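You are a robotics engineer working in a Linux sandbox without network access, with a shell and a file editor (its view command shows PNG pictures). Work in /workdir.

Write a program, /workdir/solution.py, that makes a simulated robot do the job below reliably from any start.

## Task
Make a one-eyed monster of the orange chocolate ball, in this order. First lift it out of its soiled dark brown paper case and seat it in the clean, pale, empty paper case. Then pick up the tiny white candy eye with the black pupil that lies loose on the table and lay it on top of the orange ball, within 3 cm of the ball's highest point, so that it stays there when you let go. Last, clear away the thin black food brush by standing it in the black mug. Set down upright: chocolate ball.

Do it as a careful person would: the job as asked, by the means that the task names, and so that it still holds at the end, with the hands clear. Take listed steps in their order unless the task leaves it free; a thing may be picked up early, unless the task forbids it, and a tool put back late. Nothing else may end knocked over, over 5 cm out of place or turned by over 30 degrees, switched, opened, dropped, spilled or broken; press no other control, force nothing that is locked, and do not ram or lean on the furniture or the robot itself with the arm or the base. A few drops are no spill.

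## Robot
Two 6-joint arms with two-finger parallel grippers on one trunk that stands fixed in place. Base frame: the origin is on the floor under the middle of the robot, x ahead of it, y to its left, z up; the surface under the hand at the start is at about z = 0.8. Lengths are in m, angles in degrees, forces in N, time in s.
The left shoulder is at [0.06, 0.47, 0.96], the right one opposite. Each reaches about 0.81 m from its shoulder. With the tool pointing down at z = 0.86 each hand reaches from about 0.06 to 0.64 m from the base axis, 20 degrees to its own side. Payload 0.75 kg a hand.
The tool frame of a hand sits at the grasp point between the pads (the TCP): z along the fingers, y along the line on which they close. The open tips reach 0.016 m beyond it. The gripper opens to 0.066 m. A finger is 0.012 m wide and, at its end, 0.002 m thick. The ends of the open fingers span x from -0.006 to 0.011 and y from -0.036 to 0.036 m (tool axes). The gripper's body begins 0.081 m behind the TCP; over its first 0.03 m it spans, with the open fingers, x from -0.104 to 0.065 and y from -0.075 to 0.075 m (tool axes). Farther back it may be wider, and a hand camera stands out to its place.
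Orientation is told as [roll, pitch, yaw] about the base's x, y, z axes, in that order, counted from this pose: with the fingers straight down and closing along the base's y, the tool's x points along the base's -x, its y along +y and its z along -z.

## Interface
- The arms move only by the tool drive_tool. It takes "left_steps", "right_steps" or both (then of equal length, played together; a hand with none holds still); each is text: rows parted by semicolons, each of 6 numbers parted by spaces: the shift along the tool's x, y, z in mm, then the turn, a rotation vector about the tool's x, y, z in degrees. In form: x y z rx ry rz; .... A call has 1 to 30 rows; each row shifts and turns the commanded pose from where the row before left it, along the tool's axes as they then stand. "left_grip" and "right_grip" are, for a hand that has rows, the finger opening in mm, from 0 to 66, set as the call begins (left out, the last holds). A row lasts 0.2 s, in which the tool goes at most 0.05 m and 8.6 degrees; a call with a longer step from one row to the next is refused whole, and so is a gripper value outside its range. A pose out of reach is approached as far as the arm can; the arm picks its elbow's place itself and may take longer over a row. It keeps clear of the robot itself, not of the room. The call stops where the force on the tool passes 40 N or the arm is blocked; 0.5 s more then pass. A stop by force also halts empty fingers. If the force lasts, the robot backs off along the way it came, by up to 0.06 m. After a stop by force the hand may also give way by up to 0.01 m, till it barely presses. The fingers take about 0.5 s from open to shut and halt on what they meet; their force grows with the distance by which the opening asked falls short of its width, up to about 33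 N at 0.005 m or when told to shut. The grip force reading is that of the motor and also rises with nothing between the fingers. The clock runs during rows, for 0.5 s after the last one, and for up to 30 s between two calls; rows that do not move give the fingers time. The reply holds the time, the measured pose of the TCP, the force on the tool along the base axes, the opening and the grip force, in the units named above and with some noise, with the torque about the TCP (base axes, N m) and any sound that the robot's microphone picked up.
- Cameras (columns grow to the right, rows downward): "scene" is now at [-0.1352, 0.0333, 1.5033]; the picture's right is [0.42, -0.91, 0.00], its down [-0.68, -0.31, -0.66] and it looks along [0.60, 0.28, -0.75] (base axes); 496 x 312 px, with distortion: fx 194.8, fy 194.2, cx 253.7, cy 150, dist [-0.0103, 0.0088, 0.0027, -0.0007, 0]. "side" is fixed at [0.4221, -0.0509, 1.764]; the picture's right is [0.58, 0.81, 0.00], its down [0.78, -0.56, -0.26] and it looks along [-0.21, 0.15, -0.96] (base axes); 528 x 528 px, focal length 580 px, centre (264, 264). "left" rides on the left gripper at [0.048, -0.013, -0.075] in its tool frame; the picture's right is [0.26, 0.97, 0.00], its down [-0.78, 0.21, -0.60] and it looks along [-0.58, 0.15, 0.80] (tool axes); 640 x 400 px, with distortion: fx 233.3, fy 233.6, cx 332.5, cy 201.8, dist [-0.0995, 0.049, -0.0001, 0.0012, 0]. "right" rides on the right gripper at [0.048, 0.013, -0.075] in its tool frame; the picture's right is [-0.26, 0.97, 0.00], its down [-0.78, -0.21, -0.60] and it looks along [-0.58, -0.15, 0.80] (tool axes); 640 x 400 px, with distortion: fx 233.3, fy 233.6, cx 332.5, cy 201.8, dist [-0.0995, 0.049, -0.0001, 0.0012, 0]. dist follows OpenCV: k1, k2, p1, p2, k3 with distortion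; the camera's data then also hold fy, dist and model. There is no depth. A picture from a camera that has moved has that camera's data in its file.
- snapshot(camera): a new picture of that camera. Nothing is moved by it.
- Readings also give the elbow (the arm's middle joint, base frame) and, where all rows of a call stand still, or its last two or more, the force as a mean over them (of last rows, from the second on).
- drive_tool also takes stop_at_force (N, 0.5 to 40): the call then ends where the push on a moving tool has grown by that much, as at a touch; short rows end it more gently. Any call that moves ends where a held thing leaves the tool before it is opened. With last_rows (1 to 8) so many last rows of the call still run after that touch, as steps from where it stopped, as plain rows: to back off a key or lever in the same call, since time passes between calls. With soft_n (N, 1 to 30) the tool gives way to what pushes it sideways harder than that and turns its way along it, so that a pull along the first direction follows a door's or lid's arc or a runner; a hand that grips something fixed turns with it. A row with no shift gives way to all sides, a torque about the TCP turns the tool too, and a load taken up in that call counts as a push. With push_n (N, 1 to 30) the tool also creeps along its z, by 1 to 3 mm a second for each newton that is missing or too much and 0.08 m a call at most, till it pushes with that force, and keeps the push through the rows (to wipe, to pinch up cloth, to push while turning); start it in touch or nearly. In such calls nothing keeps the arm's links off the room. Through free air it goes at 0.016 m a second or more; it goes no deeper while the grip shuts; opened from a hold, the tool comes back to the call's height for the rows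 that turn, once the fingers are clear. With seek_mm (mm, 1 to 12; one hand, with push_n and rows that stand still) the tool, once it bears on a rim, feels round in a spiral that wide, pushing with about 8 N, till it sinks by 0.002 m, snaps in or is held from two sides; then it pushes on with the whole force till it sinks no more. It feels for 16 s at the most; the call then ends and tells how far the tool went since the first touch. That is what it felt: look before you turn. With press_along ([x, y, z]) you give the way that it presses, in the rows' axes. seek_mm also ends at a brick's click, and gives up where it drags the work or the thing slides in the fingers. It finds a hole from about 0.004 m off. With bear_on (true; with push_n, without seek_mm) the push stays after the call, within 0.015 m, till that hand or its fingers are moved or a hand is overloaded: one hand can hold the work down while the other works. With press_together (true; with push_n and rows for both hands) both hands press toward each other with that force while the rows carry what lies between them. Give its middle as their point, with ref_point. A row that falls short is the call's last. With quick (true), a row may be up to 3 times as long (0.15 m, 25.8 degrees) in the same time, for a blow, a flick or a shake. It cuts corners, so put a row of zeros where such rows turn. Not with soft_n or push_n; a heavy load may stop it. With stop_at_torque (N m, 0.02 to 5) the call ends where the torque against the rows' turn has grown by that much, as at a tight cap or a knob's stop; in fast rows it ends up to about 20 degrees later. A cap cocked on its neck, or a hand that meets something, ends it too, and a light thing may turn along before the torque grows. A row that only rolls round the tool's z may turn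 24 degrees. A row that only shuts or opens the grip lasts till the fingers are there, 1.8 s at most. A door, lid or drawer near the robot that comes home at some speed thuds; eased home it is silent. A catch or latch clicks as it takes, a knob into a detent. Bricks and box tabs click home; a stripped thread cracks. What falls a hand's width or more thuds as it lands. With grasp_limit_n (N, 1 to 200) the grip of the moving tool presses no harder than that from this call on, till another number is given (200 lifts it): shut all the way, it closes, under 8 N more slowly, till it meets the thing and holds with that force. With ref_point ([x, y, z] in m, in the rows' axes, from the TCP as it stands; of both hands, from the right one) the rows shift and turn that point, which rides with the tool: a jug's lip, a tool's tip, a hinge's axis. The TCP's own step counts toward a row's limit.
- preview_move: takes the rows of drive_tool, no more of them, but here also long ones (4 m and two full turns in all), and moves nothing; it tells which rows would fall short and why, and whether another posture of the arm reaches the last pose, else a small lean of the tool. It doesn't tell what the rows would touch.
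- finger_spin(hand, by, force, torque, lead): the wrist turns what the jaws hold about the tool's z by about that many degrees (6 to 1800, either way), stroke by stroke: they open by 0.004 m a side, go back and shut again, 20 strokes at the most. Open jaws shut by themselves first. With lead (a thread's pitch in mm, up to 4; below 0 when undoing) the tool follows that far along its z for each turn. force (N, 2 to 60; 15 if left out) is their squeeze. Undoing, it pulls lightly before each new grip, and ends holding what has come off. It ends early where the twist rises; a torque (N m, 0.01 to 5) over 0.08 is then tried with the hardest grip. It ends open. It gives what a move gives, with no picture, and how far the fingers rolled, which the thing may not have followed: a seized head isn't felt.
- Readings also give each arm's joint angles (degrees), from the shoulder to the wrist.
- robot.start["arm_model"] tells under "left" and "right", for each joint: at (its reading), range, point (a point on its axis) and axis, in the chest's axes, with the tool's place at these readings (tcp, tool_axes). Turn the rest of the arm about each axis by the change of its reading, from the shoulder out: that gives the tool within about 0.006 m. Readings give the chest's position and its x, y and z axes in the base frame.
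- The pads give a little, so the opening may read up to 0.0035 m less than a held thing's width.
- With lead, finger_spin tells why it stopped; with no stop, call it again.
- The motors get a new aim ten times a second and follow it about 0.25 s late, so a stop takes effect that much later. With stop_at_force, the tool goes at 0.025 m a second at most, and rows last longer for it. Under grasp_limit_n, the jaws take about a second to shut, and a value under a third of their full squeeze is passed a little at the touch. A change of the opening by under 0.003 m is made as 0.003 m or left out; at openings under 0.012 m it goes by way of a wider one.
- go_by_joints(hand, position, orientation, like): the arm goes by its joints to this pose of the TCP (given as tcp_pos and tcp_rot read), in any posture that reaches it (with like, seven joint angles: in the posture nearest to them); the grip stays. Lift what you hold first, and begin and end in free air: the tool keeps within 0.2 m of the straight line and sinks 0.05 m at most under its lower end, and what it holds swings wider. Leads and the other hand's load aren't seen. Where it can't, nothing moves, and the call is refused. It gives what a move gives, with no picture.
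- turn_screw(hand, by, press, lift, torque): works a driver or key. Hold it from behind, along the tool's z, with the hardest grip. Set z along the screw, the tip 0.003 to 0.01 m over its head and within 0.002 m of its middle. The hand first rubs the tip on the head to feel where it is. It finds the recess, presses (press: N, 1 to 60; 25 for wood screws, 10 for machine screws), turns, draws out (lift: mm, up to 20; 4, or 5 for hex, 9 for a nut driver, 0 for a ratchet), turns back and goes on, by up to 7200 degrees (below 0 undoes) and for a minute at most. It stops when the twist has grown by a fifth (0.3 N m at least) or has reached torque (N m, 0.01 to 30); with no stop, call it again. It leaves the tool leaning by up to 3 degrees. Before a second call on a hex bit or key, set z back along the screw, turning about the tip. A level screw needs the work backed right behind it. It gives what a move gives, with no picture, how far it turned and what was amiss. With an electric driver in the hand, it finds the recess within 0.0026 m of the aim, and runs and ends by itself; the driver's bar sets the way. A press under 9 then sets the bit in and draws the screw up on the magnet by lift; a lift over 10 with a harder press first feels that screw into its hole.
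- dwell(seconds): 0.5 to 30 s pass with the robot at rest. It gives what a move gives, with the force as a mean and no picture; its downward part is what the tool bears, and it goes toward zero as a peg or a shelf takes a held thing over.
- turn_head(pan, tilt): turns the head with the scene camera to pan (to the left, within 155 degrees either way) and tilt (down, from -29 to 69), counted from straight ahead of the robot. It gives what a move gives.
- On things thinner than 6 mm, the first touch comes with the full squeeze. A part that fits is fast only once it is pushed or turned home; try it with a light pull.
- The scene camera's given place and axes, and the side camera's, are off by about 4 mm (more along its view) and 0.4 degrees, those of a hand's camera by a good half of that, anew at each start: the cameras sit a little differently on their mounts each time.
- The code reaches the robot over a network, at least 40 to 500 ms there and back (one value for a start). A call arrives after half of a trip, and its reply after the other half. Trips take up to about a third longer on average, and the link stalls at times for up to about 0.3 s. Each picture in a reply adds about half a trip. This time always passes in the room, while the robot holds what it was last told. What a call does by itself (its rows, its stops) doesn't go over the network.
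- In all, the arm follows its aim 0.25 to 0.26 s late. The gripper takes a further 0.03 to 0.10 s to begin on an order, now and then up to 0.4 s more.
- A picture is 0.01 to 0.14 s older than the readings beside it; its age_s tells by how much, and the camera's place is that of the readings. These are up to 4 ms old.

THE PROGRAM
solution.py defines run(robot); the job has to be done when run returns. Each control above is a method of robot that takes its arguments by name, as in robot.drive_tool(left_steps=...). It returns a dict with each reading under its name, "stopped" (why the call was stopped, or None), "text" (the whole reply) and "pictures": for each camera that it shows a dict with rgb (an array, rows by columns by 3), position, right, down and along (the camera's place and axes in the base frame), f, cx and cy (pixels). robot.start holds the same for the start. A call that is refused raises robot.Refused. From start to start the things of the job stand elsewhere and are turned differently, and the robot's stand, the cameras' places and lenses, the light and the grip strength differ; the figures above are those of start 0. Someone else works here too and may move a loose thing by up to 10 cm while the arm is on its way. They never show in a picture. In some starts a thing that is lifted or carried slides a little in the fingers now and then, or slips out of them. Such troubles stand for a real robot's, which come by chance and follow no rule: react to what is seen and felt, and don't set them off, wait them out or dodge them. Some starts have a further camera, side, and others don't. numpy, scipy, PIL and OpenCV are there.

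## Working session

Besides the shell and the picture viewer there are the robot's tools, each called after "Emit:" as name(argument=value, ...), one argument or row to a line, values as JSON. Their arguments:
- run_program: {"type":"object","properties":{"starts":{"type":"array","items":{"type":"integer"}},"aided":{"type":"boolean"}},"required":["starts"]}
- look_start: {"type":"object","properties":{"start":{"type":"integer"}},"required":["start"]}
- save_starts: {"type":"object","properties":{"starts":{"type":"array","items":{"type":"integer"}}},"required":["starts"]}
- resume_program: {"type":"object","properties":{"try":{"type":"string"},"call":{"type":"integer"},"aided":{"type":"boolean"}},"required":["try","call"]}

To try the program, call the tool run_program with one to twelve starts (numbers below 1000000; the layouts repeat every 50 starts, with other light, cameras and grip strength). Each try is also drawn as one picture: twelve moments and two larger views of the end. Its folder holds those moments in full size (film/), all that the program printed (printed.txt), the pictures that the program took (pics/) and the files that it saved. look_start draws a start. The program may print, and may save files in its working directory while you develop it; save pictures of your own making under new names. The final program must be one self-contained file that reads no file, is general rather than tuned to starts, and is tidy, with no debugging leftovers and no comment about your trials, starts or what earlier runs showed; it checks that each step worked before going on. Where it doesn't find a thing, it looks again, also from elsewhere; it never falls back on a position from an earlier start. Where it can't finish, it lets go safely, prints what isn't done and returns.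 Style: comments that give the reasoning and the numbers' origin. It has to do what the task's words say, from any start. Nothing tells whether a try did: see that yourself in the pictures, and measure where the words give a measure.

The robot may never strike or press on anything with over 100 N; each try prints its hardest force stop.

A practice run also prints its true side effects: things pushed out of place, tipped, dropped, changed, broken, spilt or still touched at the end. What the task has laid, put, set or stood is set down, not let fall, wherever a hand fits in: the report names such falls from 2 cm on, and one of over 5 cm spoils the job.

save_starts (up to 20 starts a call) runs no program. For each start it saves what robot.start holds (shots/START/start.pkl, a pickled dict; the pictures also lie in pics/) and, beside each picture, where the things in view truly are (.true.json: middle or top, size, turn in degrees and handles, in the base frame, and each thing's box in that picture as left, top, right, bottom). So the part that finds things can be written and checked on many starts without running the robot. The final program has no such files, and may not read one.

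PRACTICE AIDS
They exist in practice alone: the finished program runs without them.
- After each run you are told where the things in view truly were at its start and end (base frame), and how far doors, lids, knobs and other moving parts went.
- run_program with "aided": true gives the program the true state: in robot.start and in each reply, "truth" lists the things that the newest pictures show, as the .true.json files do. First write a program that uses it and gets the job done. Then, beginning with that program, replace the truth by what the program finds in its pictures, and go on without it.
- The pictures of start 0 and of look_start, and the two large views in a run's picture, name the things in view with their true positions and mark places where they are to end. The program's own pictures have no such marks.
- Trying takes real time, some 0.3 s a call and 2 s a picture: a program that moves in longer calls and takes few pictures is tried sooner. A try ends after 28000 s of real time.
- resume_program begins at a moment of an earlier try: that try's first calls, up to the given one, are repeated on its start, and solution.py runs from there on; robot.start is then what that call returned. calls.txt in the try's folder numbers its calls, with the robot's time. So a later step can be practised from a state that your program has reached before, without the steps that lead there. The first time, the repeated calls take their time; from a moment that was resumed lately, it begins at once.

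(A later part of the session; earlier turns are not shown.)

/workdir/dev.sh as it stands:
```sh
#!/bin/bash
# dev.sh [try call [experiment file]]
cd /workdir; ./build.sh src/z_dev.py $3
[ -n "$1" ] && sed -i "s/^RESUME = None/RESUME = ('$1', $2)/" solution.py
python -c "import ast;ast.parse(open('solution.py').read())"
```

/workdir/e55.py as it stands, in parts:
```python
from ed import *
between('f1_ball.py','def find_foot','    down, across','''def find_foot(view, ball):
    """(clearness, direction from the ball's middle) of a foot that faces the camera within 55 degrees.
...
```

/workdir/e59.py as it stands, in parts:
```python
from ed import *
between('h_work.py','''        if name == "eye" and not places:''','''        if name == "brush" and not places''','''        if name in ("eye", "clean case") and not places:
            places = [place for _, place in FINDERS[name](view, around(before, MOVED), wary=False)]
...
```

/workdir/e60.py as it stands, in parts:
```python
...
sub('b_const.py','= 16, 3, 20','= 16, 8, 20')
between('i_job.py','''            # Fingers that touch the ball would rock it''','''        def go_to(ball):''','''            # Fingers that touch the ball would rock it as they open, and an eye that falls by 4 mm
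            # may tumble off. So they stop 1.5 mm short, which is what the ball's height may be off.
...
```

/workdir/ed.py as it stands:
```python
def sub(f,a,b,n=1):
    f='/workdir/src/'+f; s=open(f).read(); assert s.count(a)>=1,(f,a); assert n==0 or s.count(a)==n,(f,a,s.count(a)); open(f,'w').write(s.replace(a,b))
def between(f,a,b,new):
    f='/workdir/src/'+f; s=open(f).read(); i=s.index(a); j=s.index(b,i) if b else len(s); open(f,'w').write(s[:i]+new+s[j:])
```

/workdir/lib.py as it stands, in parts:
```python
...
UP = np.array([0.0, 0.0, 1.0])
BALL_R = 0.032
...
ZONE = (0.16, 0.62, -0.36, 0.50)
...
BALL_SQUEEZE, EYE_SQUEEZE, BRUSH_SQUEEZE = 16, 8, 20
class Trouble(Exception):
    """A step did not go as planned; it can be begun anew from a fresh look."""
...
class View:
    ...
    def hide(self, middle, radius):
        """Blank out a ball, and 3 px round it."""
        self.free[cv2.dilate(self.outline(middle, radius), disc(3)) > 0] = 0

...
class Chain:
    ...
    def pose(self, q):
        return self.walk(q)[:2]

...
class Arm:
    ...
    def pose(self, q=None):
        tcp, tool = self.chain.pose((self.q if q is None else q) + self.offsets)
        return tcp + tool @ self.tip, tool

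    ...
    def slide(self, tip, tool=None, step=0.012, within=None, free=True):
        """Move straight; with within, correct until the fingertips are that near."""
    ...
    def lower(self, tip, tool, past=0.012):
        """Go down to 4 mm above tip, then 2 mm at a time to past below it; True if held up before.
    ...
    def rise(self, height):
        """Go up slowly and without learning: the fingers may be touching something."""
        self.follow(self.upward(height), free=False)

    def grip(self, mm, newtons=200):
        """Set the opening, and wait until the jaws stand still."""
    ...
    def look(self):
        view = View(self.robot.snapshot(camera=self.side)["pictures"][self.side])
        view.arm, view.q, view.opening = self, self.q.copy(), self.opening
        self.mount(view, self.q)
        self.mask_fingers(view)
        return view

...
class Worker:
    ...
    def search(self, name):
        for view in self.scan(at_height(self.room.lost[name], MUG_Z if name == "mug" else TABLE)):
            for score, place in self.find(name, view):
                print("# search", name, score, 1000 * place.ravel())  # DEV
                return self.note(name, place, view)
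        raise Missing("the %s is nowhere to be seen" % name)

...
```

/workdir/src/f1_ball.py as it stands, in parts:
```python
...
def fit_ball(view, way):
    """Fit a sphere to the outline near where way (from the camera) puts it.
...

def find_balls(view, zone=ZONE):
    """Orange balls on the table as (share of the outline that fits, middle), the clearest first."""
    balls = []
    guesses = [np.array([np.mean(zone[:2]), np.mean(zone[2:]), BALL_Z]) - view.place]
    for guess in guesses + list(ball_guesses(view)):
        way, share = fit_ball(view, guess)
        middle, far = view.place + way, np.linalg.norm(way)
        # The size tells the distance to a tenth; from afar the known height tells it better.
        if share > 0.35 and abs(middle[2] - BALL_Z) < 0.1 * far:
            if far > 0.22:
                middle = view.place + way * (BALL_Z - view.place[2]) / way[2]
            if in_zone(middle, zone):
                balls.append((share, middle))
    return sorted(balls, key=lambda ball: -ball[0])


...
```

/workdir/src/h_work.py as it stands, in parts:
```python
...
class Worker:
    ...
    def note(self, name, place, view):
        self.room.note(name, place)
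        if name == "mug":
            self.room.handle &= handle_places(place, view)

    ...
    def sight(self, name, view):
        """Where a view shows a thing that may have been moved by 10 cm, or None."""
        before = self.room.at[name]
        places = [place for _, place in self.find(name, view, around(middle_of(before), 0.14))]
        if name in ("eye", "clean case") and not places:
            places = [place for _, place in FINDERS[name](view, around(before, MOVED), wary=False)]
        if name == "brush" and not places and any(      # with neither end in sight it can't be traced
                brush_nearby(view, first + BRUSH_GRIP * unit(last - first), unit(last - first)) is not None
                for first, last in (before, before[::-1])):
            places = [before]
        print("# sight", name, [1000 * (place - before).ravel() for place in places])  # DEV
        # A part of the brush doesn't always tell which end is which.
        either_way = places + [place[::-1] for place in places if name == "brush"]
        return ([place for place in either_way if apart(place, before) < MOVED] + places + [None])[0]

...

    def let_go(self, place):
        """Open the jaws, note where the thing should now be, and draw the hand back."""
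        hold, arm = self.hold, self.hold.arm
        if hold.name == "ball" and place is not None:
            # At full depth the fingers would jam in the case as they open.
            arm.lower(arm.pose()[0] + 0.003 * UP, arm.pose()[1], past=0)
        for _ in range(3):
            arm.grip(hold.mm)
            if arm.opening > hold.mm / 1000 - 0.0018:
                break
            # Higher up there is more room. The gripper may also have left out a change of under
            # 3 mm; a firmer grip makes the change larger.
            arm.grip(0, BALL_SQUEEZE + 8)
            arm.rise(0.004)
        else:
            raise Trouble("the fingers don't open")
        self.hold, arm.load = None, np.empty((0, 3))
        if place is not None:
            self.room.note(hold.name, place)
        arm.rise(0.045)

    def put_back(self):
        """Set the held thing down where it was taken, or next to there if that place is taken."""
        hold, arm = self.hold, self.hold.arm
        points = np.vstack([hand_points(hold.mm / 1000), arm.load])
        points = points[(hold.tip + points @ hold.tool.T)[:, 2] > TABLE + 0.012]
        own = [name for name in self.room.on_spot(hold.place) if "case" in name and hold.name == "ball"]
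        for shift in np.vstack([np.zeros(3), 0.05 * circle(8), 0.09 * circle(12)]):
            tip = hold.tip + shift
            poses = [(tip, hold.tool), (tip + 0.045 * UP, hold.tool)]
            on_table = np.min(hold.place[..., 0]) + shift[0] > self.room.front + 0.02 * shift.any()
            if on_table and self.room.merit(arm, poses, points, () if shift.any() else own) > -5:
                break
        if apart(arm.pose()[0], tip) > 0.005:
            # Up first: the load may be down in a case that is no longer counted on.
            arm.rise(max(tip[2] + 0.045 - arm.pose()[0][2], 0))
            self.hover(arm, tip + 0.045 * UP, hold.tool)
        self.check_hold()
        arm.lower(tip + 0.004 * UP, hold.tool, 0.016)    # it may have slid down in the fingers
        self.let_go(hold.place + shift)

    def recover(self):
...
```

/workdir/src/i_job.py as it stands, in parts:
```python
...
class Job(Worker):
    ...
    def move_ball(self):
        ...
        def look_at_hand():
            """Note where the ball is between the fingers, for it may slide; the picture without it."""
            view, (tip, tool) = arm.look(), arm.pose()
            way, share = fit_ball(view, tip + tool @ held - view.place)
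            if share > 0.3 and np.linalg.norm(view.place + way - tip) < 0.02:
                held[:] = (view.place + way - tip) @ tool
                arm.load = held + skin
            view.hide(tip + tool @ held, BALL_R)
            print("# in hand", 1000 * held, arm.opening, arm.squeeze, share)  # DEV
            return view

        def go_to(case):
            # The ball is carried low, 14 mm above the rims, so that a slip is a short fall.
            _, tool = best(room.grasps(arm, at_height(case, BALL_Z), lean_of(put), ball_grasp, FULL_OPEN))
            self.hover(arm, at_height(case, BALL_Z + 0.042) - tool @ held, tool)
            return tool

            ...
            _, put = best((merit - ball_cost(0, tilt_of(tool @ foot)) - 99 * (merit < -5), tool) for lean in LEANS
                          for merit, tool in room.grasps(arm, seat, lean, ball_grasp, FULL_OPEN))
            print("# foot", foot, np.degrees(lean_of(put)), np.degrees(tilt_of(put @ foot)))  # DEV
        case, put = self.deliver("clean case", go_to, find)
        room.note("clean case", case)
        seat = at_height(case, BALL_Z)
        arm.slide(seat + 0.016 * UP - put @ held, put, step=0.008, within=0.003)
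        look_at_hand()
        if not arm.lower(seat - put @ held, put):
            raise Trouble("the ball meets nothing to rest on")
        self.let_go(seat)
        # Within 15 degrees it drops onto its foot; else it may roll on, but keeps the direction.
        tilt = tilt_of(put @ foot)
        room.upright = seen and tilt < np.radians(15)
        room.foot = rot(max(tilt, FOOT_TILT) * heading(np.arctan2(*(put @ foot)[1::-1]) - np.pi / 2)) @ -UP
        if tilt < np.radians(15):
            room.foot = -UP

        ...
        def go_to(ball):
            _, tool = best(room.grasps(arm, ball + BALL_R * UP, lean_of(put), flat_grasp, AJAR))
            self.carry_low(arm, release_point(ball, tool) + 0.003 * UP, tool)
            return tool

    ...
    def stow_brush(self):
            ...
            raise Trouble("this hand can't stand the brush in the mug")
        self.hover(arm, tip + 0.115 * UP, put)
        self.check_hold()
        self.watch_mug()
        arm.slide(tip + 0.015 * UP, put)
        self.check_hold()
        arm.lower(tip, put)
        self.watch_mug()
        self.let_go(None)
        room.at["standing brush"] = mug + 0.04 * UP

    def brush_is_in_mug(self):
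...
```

View /workdir/pics/a.png

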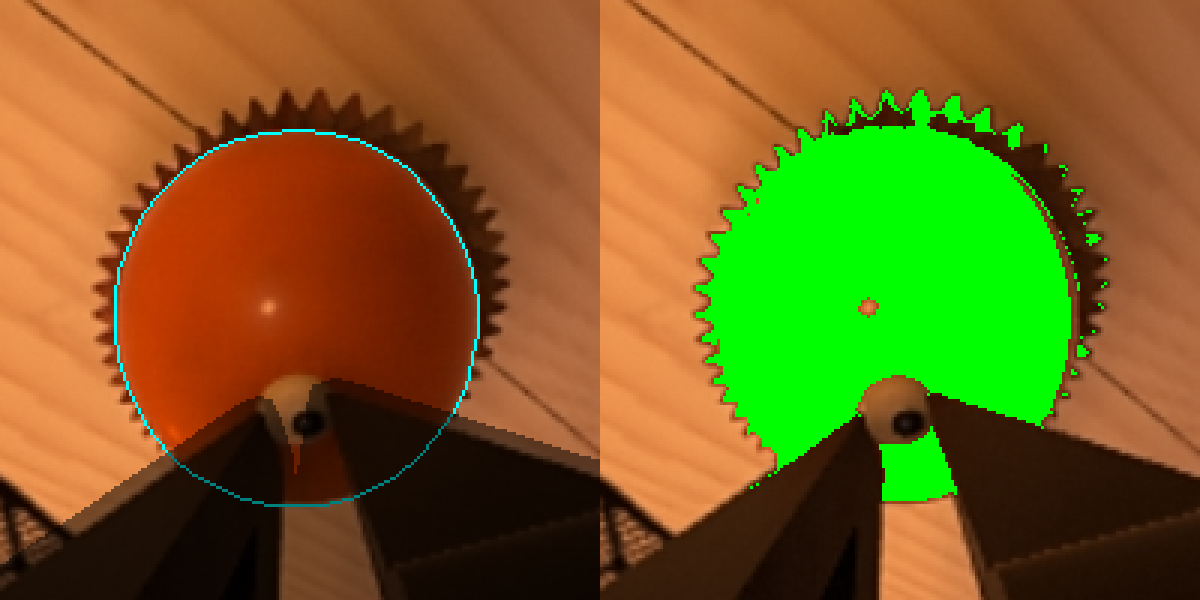

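```bash
cd /workdir && cat t73.py | head -40; timeout 500 python t73.py 2>&1 | tail -50 | cut -c1-200
```

```text
import pickle,glob,numpy as np,re
for d in sorted(glob.glob('runs/0[12]*_start*')):
    try: txt=open(d+'/out.txt').read()
    except: continue
    ns=[int(l[:3]) for l in txt.split('\n') if 'left the tool' in l]
    if not ns or 'TEST' in txt: continue
    start,log=pickle.load(open(d+'/log.pkl','rb'))
    for n in ns:
        name,kw,r=log[n-1]; s='left' if 'left_steps' in kw else 'right'
        def eye(k):
            for j in range(k,0,-1):
                rr=log[j-1][2]
                if isinstance(rr,dict):
                    for t in rr.get('truth',[]):
                        if t['name']=='candy eye': return np.round(1000*np.array(t['centre'])).astype(int),t['tilt']
            return np.zeros(3),0
        p=[log[j][2] for j in range(n-1) if isinstance(log[j][2],dict) and s+'_opening' in log[j][2]][-1]
        if not 0.006<p[s+'_opening']<0.012: print(d[5:],n,'other',p[s+'_opening']); continue
        rows=kw[s+'_steps'].count(';')+1
        print(d[5:],n,'w%.1f F%.0f'%(1000*p[s+'_opening'],p[s+'_finger_force']),re.search(r'row \d+',r['stopped']).group(),'/',rows,'from',np.round(1000*np.array(p[s+'_tcp_pos'])).astype(int),'at',np.round(1000*np.array(r[s+'_tcp_pos'])).astype(int),'rot',np.round(r[s+'_tcp_rot']).astype(int),'eye',*eye(min(n+2,len(log))))
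012_start3 53 other 0.0625
013_start4 137 w8.1 F20 row 4 / 7 from [324 -19 820] at [323 -18 831] rot [  3 -11 -67] eye [329 -10 802] 0
015_start3 98 w9.7 F8 row 6 / 18 from [ 246 -113  843] at [ 254 -120  910] rot [  3 -22 -74] eye [ 250 -112  802] 0
015_start3 142 w8.8 F12 row 3 / 3 from [396  65 890] at [396  66 886] rot [  2 -21 -53] eye [423  31 805] 103
016_start13 93 w9.2 F12 row 10 / 11 from [309 -77 816] at [481  38 900] rot [ -3 -18 -41] eye [478 -57 802] 0
016_start15 105 w9.0 F16 row 8 / 12 from [296  40 818] at [324  37 886] rot [ -2 -13 -57] eye [412  -5 802] 180
016_start19 132 w9.0 F9 row 12 / 21 from [ 307 -122  821] at [370 -52 901] rot [ -2 -26  57] eye [365 -20 802] 180
017_start15 86 w9.5 F8 row 10 / 11 from [343  19 818] at [440  89 899] rot [ -2  -8 -44] eye [332 -10 802] 180
017_start19 148 w9.2 F7 row 11 / 17 from [308 -41 822] at [374  -5 902] rot [ -2 -25  59] eye [302 -95 805] 103
018_start19 84 w9.2 F17 row 16 / 18 from [ 322 -118  818] at [421  83 884] rot [ -1 -22 -47] eye [392  10 802] 180
022_start23 98 w8.7 F7 row 15 / 18 from [ 400 -108  822] at [462  64 896] rot [ -1 -31 -41] eye [469  55 802] 180
022_start24 49 other 0.0621
022_start29 96 w8.3 F19 row 3 / 18 from [468  98 820] at [469  97 831] rot [ -4 -13  10] eye [481 104 802] 0
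022_start31 84 other 0.0243
022_start31 111 w8.4 F8 row 4 / 18 from [462 -85 817] at [435 -76 829] rot [  5 -31 -67] eye [471 -86 802] 0
022_start31 139 w8.1 F13 row 5 / 19 from [463 -88 815] at [413 -73 827] rot [  5 -36 -62] eye [463 -85 802] 0
025_start13 87 w9.4 F8 row 9 / 18 from [310 -76 816] at [395 -15 826] rot [ -2 -17 -46] eye [384 -60 802] 0
025_start3 99 w9.2 F11 row 6 / 18 from [ 242 -112  822] at [276 -62 834] rot [  2 -16 -67] eye [ 189 -122   48] 180
027_start51 102 w9.2 F8 row 3 / 3 from [462  72 888] at [460  73 883] rot [  3 -18 -48] eye [541  45 802] 0
027_start8 89 w8.9 F5 row 6 / 15 from [394 -21 884] at [367 -54 887] rot [  0 -10  56] eye [334 -63 802] 0
027_start8 119 w9.6 F6 row 11 / 11 from [339 -66 818] at [394 -22 885] rot [ 0 -9 56] eye [ 44 630   2] 0
027_start80 95 w9.3 F11 row 4 / 4 from [405  78 888] at [405  79 889] rot [  1 -12 -49] eye [406  87 867] 6
```

```bash
cd /workdir && cat t76.py; cat src/g_room.py
```

```text
import pickle,re,numpy as np
C=pickle.load(open('rel.pkl','rb')); v=[]
for d,rs in C.items():
    if int(d[5:8])<27: continue
    L=[l for l in open(d+'/out.txt') if '# over ball' in l]
    for r in rs:
        m=[l for l in L if 0<r[0]-int(l[:3])<=1]
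        if m and r[1]<8:
            o=np.array(re.search(r'\[(.*)\]',m[-1]).group(1).split(),float)
            v.append((r[2]-1.5-o[2],r[1],np.hypot(*o[:2]),r[3]))
v=np.array(v); up=v[:,3]<90
print(np.sort(v[up,0]).round(1),v[up,0].mean(),v[up,0].std(),'down',v[~up,0].round(1)); print(np.c_[v[:,1],v[:,2]].round().astype(int).T)
# ---------------------------------------------------------------- keeping clear

def hand_points(opening):
    """Points on the gripper's skin, from its tips in tool axes, at most 25 mm apart."""
    fingers = finger_corners(opening, (0.0, 0.006, 0.013, 0.022, 0.035, 0.055, 0.08)).reshape(-1, 3)
    # The body's stated box, continued back to the wrist, and the camera that stands out from it.
    box = itertools.product(np.linspace(-0.104, 0.065, 8), np.linspace(-0.075, 0.075, 7),
                            (-0.081, -0.105, -0.13, -0.155))
    camera = itertools.product((0.048, 0.065), (-0.035, 0.0, 0.035), (-0.068,))
    return np.vstack([fingers, np.array(list(box) + list(camera)) - TIP])


def stand_off(tip, tool):
    """Where a hand waits and looks before it goes to tip: drawn back till it is above the mug."""
    return tip - tool[:, 2] * max(0.07, (SAFE_Z - tip[2]) / -tool[2, 2])


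def approach(tip, tool):
    """The poses that a grasp passes through: on the way in, at the thing, and lifting it."""
    far = stand_off(tip, tool)
    return [(place, tool) for place in (far, (far + tip) / 2, tip, tip + 0.045 * UP)]


class Room:
    """Where the things were last seen, and how near a hand comes to them."""

    # Each thing as upright posts under its noted place: their radius, and a padding all round.
    SHAPES = {"ball": (0, BALL_R), "soiled case": (CASE_R + 0.001, 0), "mug": (MUG_R, 0),
              "clean case": (CASE_R + 0.001, 0), "eye": (EYE_R, 0), "brush": (0, 0.004),
              "standing brush": (0.065, 0)}

    def __init__(self):
        self.at = {}                        # by name: a middle, or the two ends of the brush
        self.lost = {}                      # by name: where to begin the search
        self.front = ZONE[0]                # x of the table's front edge
        self.seat = None                    # the case that the ball sits in, or "table", if known
        self.foot = -UP                     # the way that the ball's foot faces, as far as is known
        self.upright = True                 # false from a fall until the ball is set upright again
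        self.knots = []                     # the dark blots that the table had from the start
        self.pushed = collections.defaultdict(float)    # by name: how far the hands have shifted it
        self.whim = 0.0                     # chance in the merits, so that a retry goes another way
        self.dice = np.random.default_rng(0)
        self.handle = np.ones(36, bool)     # the directions in which the mug's handle may lie

    def note(self, name, place):
        if name == "mug" and (name not in self.at or apart(place, self.at[name]) > MOVED):
            self.handle[:] = True
        self.at[name] = place
        self.lost.pop(name, None)
        if name == "mug" and "standing brush" in self.at:
            self.at["standing brush"] = place + 0.04 * UP
        if name == "ball" and self.seat in CASES:
            self.at[self.seat] = at_height(place, CASE_Z)

    def lose(self, name):
        self.lost[name] = middle_of(self.at.pop(name))
        return Trouble("the %s isn't where it was" % name)

    def on_spot(self, place):
        """The things that stand on one spot, as the ball and its case do."""
        return [name for name, spot in self.at.items() if apart(spot, place) < 0.015]

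    def posts(self, without):
        """Rows of x, y, top, radius, padding."""
        posts = [(*spot, *self.SHAPES[name]) for name, place in self.at.items() if name not in without
                 for spot in (np.linspace(*place, 24) if name == "brush" else [place])]
        if "mug" in self.at:
            posts += [(*spot[:2], TABLE + 0.066, 0, 0.02)
                      for spot in self.at["mug"] + 0.058 * circle(36)[self.handle]]
        return np.array(posts).reshape(-1, 5)

    def clearance(self, tip, tool, points, without=()):
        """The least gap between these points of a hand and the room, less what they may be off.

        That is 2 mm at the fingertips and grows by 3 degrees' worth with the distance from them.
        The last 15 mm of the fingers may come down on the table.
        """
        far = np.linalg.norm(points * [1, 0, 1], axis=1)
        x, y, z = (tip + points @ tool.T).T
        gaps = np.minimum(np.where(far > 0.015, z - TABLE, 1),
                          np.maximum(BACK_X - x, z - BACK_Z))
        posts = self.posts(without)
        if len(posts):
            aside = np.hypot(x[:, None] - posts[:, 0], y[:, None] - posts[:, 1]) - posts[:, 3]
            above = z[:, None] - posts[:, 2]
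            outside = np.hypot(np.maximum(aside, 0), np.maximum(above, 0))
            depth = np.minimum(np.maximum(aside, above), 0)
            gaps = np.minimum(gaps, (outside + depth - posts[:, 4]).min(1))
        return (gaps - 0.002 - 0.05 * far).min()

    def covers(self, place, view, names):
        """Whether a camera has a place in line with the ball or with the mouth of a case or the mug."""
        return any(apart(view.on_level(view.pixels(place), spot[2]), spot) < MUG_R
                   for name, spot in self.at.items() if name in names)

    def merit(self, arm, poses, points, without=()):
        """How well an arm can take all these poses: 1 with room to spare, -9 not at all.

        Enough to spare is 8 mm from the things and 8 degrees from the joints' limits. An elbow
        bent by under 45 degrees costs a little: friction then reads as nearly the 40 N of a stop.
        """
        merit, bend = 1.0, np.radians(45)
        for tip, tool in poses:
            q = arm.joints(tip, tool)
            if q is None:
                return -9.0
            gap = self.clearance(tip, tool, points, without)
            if gap < -0.002:    # margins and all, the gripper's body is smaller than its box
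                return -9.0
            merit = min(merit, arm.leeway(q) / np.radians(8), gap / 0.008)
            bend = min(bend, q[2] - arm.chain.straight)
        return merit - (45 - np.degrees(bend)) / 80 + self.whim * self.dice.random()

    def grasps(self, arm, place, lean, grasp, mm, without=()):
        """(merit, tool axes) for each way to turn a hand for a grasp at this lean and opening.

        grasp gives the fingertips' place for the thing's place and the tool axes.
        """
        # The camera's line of sight to the fingertips has to be free, too.
        points = np.vstack([hand_points(mm / 1000), np.linspace(0, 1, 8)[:, None] * arm.lens_place])
        without = self.on_spot(place) + list(without)
        tools = {turn: attitude(arm.bearing(place) + np.radians(turn), lean) for turn in range(-60, 61, 10)}
        return [(self.merit(arm, approach(grasp(place, tool), tool), points, without) - abs(turn) / 500, tool)
                for turn, tool in tools.items()]
```

```bash
cd /workdir && cat > t79.py <<'E'
import glob,re,numpy as np
v=[]
for f in sorted(glob.glob('runs/02[2-7]*/out.txt')):
    L=open(f).read().split('\n'); on=False; seq=[]
    for l in L:
        if '# in hand' in l: on=True; seq=[]
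        elif on and '# touch' in l:
            a=np.array(re.search(r'\[(.*)\]',l).group(1).split(),float); lag=float(l.split(']')[1]); seq.append((a,lag))
        elif on and seq:
            t=[a for a,lag in seq if lag>1.7]
            if t: v.append(t[0])
            on=False
v=np.array(v); print(len(v),v.mean(0),v.std(0)); print(np.sort(v[:,2]).round(1))
E
python t79.py
```

```text
53 [0.10603774 0.09018868 1.76      ] [0.78075276 1.00951416 1.18860629]
[-0.7 -0.5 -0.1 -0.   0.1  0.2  0.2  0.4  0.5  0.5  0.8  0.8  1.   1.2
  1.3  1.3  1.4  1.4  1.4  1.4  1.5  1.5  1.6  1.6  1.6  1.7  1.7  1.8
  1.9  1.9  1.9  2.   2.   2.   2.1  2.2  2.2  2.2  2.4  2.4  2.4  2.4
  2.5  2.5  2.5  2.7  2.9  2.9  3.3  3.9  4.3  4.4  5.2]
```

```bash
cd /workdir && cat > e61.py <<'E'
from ed import *
sub('f1_ball.py','def find_balls(view, zone=ZONE):\n    """Orange balls on the table as (share of the outline that fits, middle), the clearest first."""',
'''def find_balls(view, zone=ZONE, wary=True):
    """Orange balls on the table as (share of the outline that fits, middle), the clearest first.

    Where a ball is expected, wary is false and a fifth will do: fingers and shadow may hide the rest.
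    """''')
sub('f1_ball.py','if share > 0.35 and','if share > (0.35 if wary else 0.2) and')
sub('h_work.py','if name in ("eye", "clean case") and not places:','if name in ("ball", "eye", "clean case") and not places:')
between('h_work.py','    def let_go(self, place):','    def put_back(self):','''    def ball_in_hand(self, view):
        """Where a hand's picture shows the ball between the fingers, in tool axes; else None."""
        tip, tool = view.arm.pose()
        way, share = fit_ball(view, tip - 0.005 * tool[:, 2] - view.place)
        held = (view.place + way - tip) @ tool
        print("# in hand", 1000 * held, view.opening, share)  # DEV
        return held if share > 0.3 and np.linalg.norm(held) < 0.02 else None

    def let_go(self, place):
        """Open the jaws, note where the thing should now be, and draw the hand back."""
        hold, arm = self.hold, self.hold.arm
        for _ in range(3):
            tip = arm.pose()[0]
            arm.grip(hold.mm)
            if arm.opening > hold.mm / 1000 - 0.0018:
                arm.rise(0.045)
                if hold.name != "ball" or self.ball_in_hand(arm.look()) is None:
                    break
                arm.slide(tip, step=0.006, free=False)      # its case is wedged on the fingers
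            # Higher up there is more room. The gripper may also have left out a change of under
            # 3 mm; a firmer grip makes the change larger.
            arm.grip(0, BALL_SQUEEZE + 8)
            arm.rise(0.004)
        else:
            raise Trouble("the fingers don't come free")
        self.hold, arm.load = None, np.empty((0, 3))
        if place is not None:
            self.room.note(hold.name, place)

''')
sub('h_work.py','''        self.let_go(hold.place + shift)
''','''        if hold.name == "ball":     # at full depth the fingers would jam in a case as they open
            arm.lower(arm.pose()[0] + 0.004 * UP, hold.tool, past=0)
        self.let_go(hold.place + shift)
''')
between('i_job.py','            view, (tip, tool) = arm.look(), arm.pose()\n            way, share = fit_ball(view, tip + tool @ held','            return view\n\n        def go_to(case):','''            view, (tip, tool) = arm.look(), arm.pose()
            shown = self.ball_in_hand(view)
            if shown is not None:
                held[:], arm.load = shown, shown + skin
            view.hide(tip + tool @ held, BALL_R)
''')
sub('i_job.py','''        if not arm.lower(seat - put @ held, put):
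            raise Trouble("the ball meets nothing to rest on")
''','''        # Seated, it would take the fingertips 4 mm into the case, where they can wedge in the
        # pleats. So they stop that short, and 2 mm more for what the arm's height may be off.
        if arm.lower(seat + 0.006 * UP - put @ held, put, past=0):
            arm.lower(arm.pose()[0] + 0.004 * UP, put, past=0)
''')
E
python e61.py && ./dev.sh && grep -n "def look_at_hand" -A 12 src/i_job.py && grep -n "def let_go" -B10 -A 24 src/h_work.py | tail -12 && cat ed.py
```

```text
112:        def look_at_hand():
113-            """Note where the ball is between the fingers, for it may slide; the picture without it."""
114-            view, (tip, tool) = arm.look(), arm.pose()
115-            shown = self.ball_in_hand(view)
116-            if shown is not None:
117-                held[:], arm.load = shown, shown + skin
118-            view.hide(tip + tool @ held, BALL_R)
119-            return view
120-
121-        def go_to(case):
122-            # The ball is carried low, 14 mm above the rims, so that a slip is a short fall.
123-            _, tool = best(room.grasps(arm, at_height(case, BALL_Z), lean_of(put), ball_grasp, FULL_OPEN))
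124-            self.hover(arm, at_height(case, BALL_Z + 0.042) - tool @ held, tool)
260-            arm.grip(0, BALL_SQUEEZE + 8)
261-            arm.rise(0.004)
262-        else:
263-            raise Trouble("the fingers don't come free")
264-        self.hold, arm.load = None, np.empty((0, 3))
265-        if place is not None:
266-            self.room.note(hold.name, place)
267-
268-    def put_back(self):
269-        """Set the held thing down where it was taken, or next to there if that place is taken."""
270-        hold, arm = self.hold, self.hold.arm
271-        points = np.vstack([hand_points(hold.mm / 1000), arm.load])
def sub(f,a,b,n=1):
    f='/workdir/src/'+f; s=open(f).read(); assert s.count(a)>=1,(f,a); assert n==0 or s.count(a)==n,(f,a,s.count(a)); open(f,'w').write(s.replace(a,b))
def between(f,a,b,new):
    f='/workdir/src/'+f; s=open(f).read(); i=s.index(a); j=s.index(b,i) if b else len(s); open(f,'w').write(s[:i]+new+s[j:])
```

```bash
cd /workdir && cat > e62.py <<'E'
from ed import *
between('h_work.py','    def let_go(self, place):','    def put_back(self):','''    def let_go(self, place, name=None):
        """Open the jaws, note where (and as what) the thing should now be, and draw the hand back."""
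        hold, arm = self.hold, self.hold.arm
        for _ in range(3):
            tip = arm.pose()[0]
            arm.grip(hold.mm)
            if arm.opening > hold.mm / 1000 - 0.0018:
                self.hold, arm.load = None, np.empty((0, 3))
                if place is not None:
                    self.room.note(name or hold.name, place)
                arm.rise(0.045)
                if hold.name != "ball" or self.ball_in_hand(arm.look()) is None:
                    return
                arm.slide(tip, step=0.006, free=False)      # its case is wedged on the fingers
            # Higher up there is more room. The gripper may also have left out a change of under
            # 3 mm; a firmer grip makes the change larger.
            self.hold = hold
            arm.grip(0, BALL_SQUEEZE + 8)
            arm.rise(0.004)
        raise Trouble("the fingers don't come free")

''')
sub('i_job.py','''        self.let_go(None)
        room.at["standing brush"] = mug + 0.04 * UP
''','''        self.let_go(mug + 0.04 * UP, "standing brush")
''')
E
python e62.py && ./dev.sh && python -c "import ast;ast.parse(open('solution.py').read());print('ok')" && cat src/z_dev.py && cat sm.py
```

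```text
ok


RESUME = None
EXP = None
JOBS = []
_init = Worker.__init__
def _init2(self, robot):
    _init(self, robot); JOBS.append(self)
Worker.__init__ = _init2
class Done(BaseException): pass
_run = run
def run(robot):
    import pickle, traceback, sys
    log, old, start = [], [], robot.start
    if RESUME:
        start, old = pickle.load(open('/workdir/runs/%s/log.pkl' % RESUME[0], 'rb'))
        old = old[:RESUME[1]]
    class W:
        Refused = robot.Refused
        def __getattr__(s, name):
            def call(**kw):
                if len(log) < len(old):
                    assert old[len(log)][0] == name, (len(log), name, old[len(log)][0])
                    log.append(old[len(log)]); return log[-1][2]
                if EXP and len(log) == len(old) and JOBS:
                    EXP(JOBS.pop()); raise Done
                try:
                    r = getattr(robot, name)(**kw)
                except robot.Refused as e:
                    log.append((name, kw, e.args)); raise
                log.append((name, kw, r)); return r
            return call
    W.start = start
    np.set_printoptions(precision=2, suppress=True, linewidth=200)
    class Out:
        fresh = True
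        def write(s, t):
            if s.fresh and t.strip(): out.write('%3d ' % len(log))
            out.write(t); s.fresh = t.endswith('\n')
        def flush(s): pass
    out = open('out.txt', 'w'); so = sys.stdout; sys.stdout = Out()
    try:
        _run(W())
    except Done:
        pass
    finally:
        sys.stdout = so; out.close()
        pickle.dump((start, log), open('log.pkl', 'wb'))
        print(''.join(l for l in open('out.txt') if l[4:5] != '#')[-700:])
# sm.py BATCH : compact verdicts from the logged truth
import sys,glob,pickle,re,numpy as np
for d in sorted(glob.glob('runs/%s_start*'%sys.argv[1]),key=lambda d:int(d.split('start')[1])):
    start,log=pickle.load(open(d+'/log.pkl','rb')); T={}; holds=[]; t0=None
    for name,kw,r in [('s',{},start)]+log:
        if not isinstance(r,dict): continue
        T.update({t["name"]:t for t in r.get("truth",[]) if t["centre"][0]<0.7})
        g=kw.get('left_grip',kw.get('right_grip'))
        if g==0 and t0 is None: t0=r['t']
        elif g and t0: holds.append(round(r['t']-t0)); t0=None
    out=open(d+'/out.txt').read(); s=''
    if 'chocolate bomb' in T:
        c=lambda n:np.array(T[n]['centre'])*1000
        s='ball %.0f tilt %.0f eye %.0f z%.0f tilt %.0f brush z%.0f'%(np.linalg.norm((c('chocolate bomb')-c('paper case'))[:2]),T['chocolate bomb']['tilt'],np.linalg.norm((c('chocolate bomb')-c('candy eye'))[:2]),c('candy eye')[2],T['candy eye']['tilt'],c('food brush')[2])
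    print(d[9:],s,'holds',holds,'slide',[m for m in re.findall(r'in hand \[\s*\S+\s+\S+\s+([-\d.]+)',out)],'order',re.findall(r'plan brush \w+ \S+ (\S+)',out),'dark',[x[:4] for x in re.findall(r'in mug (\S+)',out)])
```

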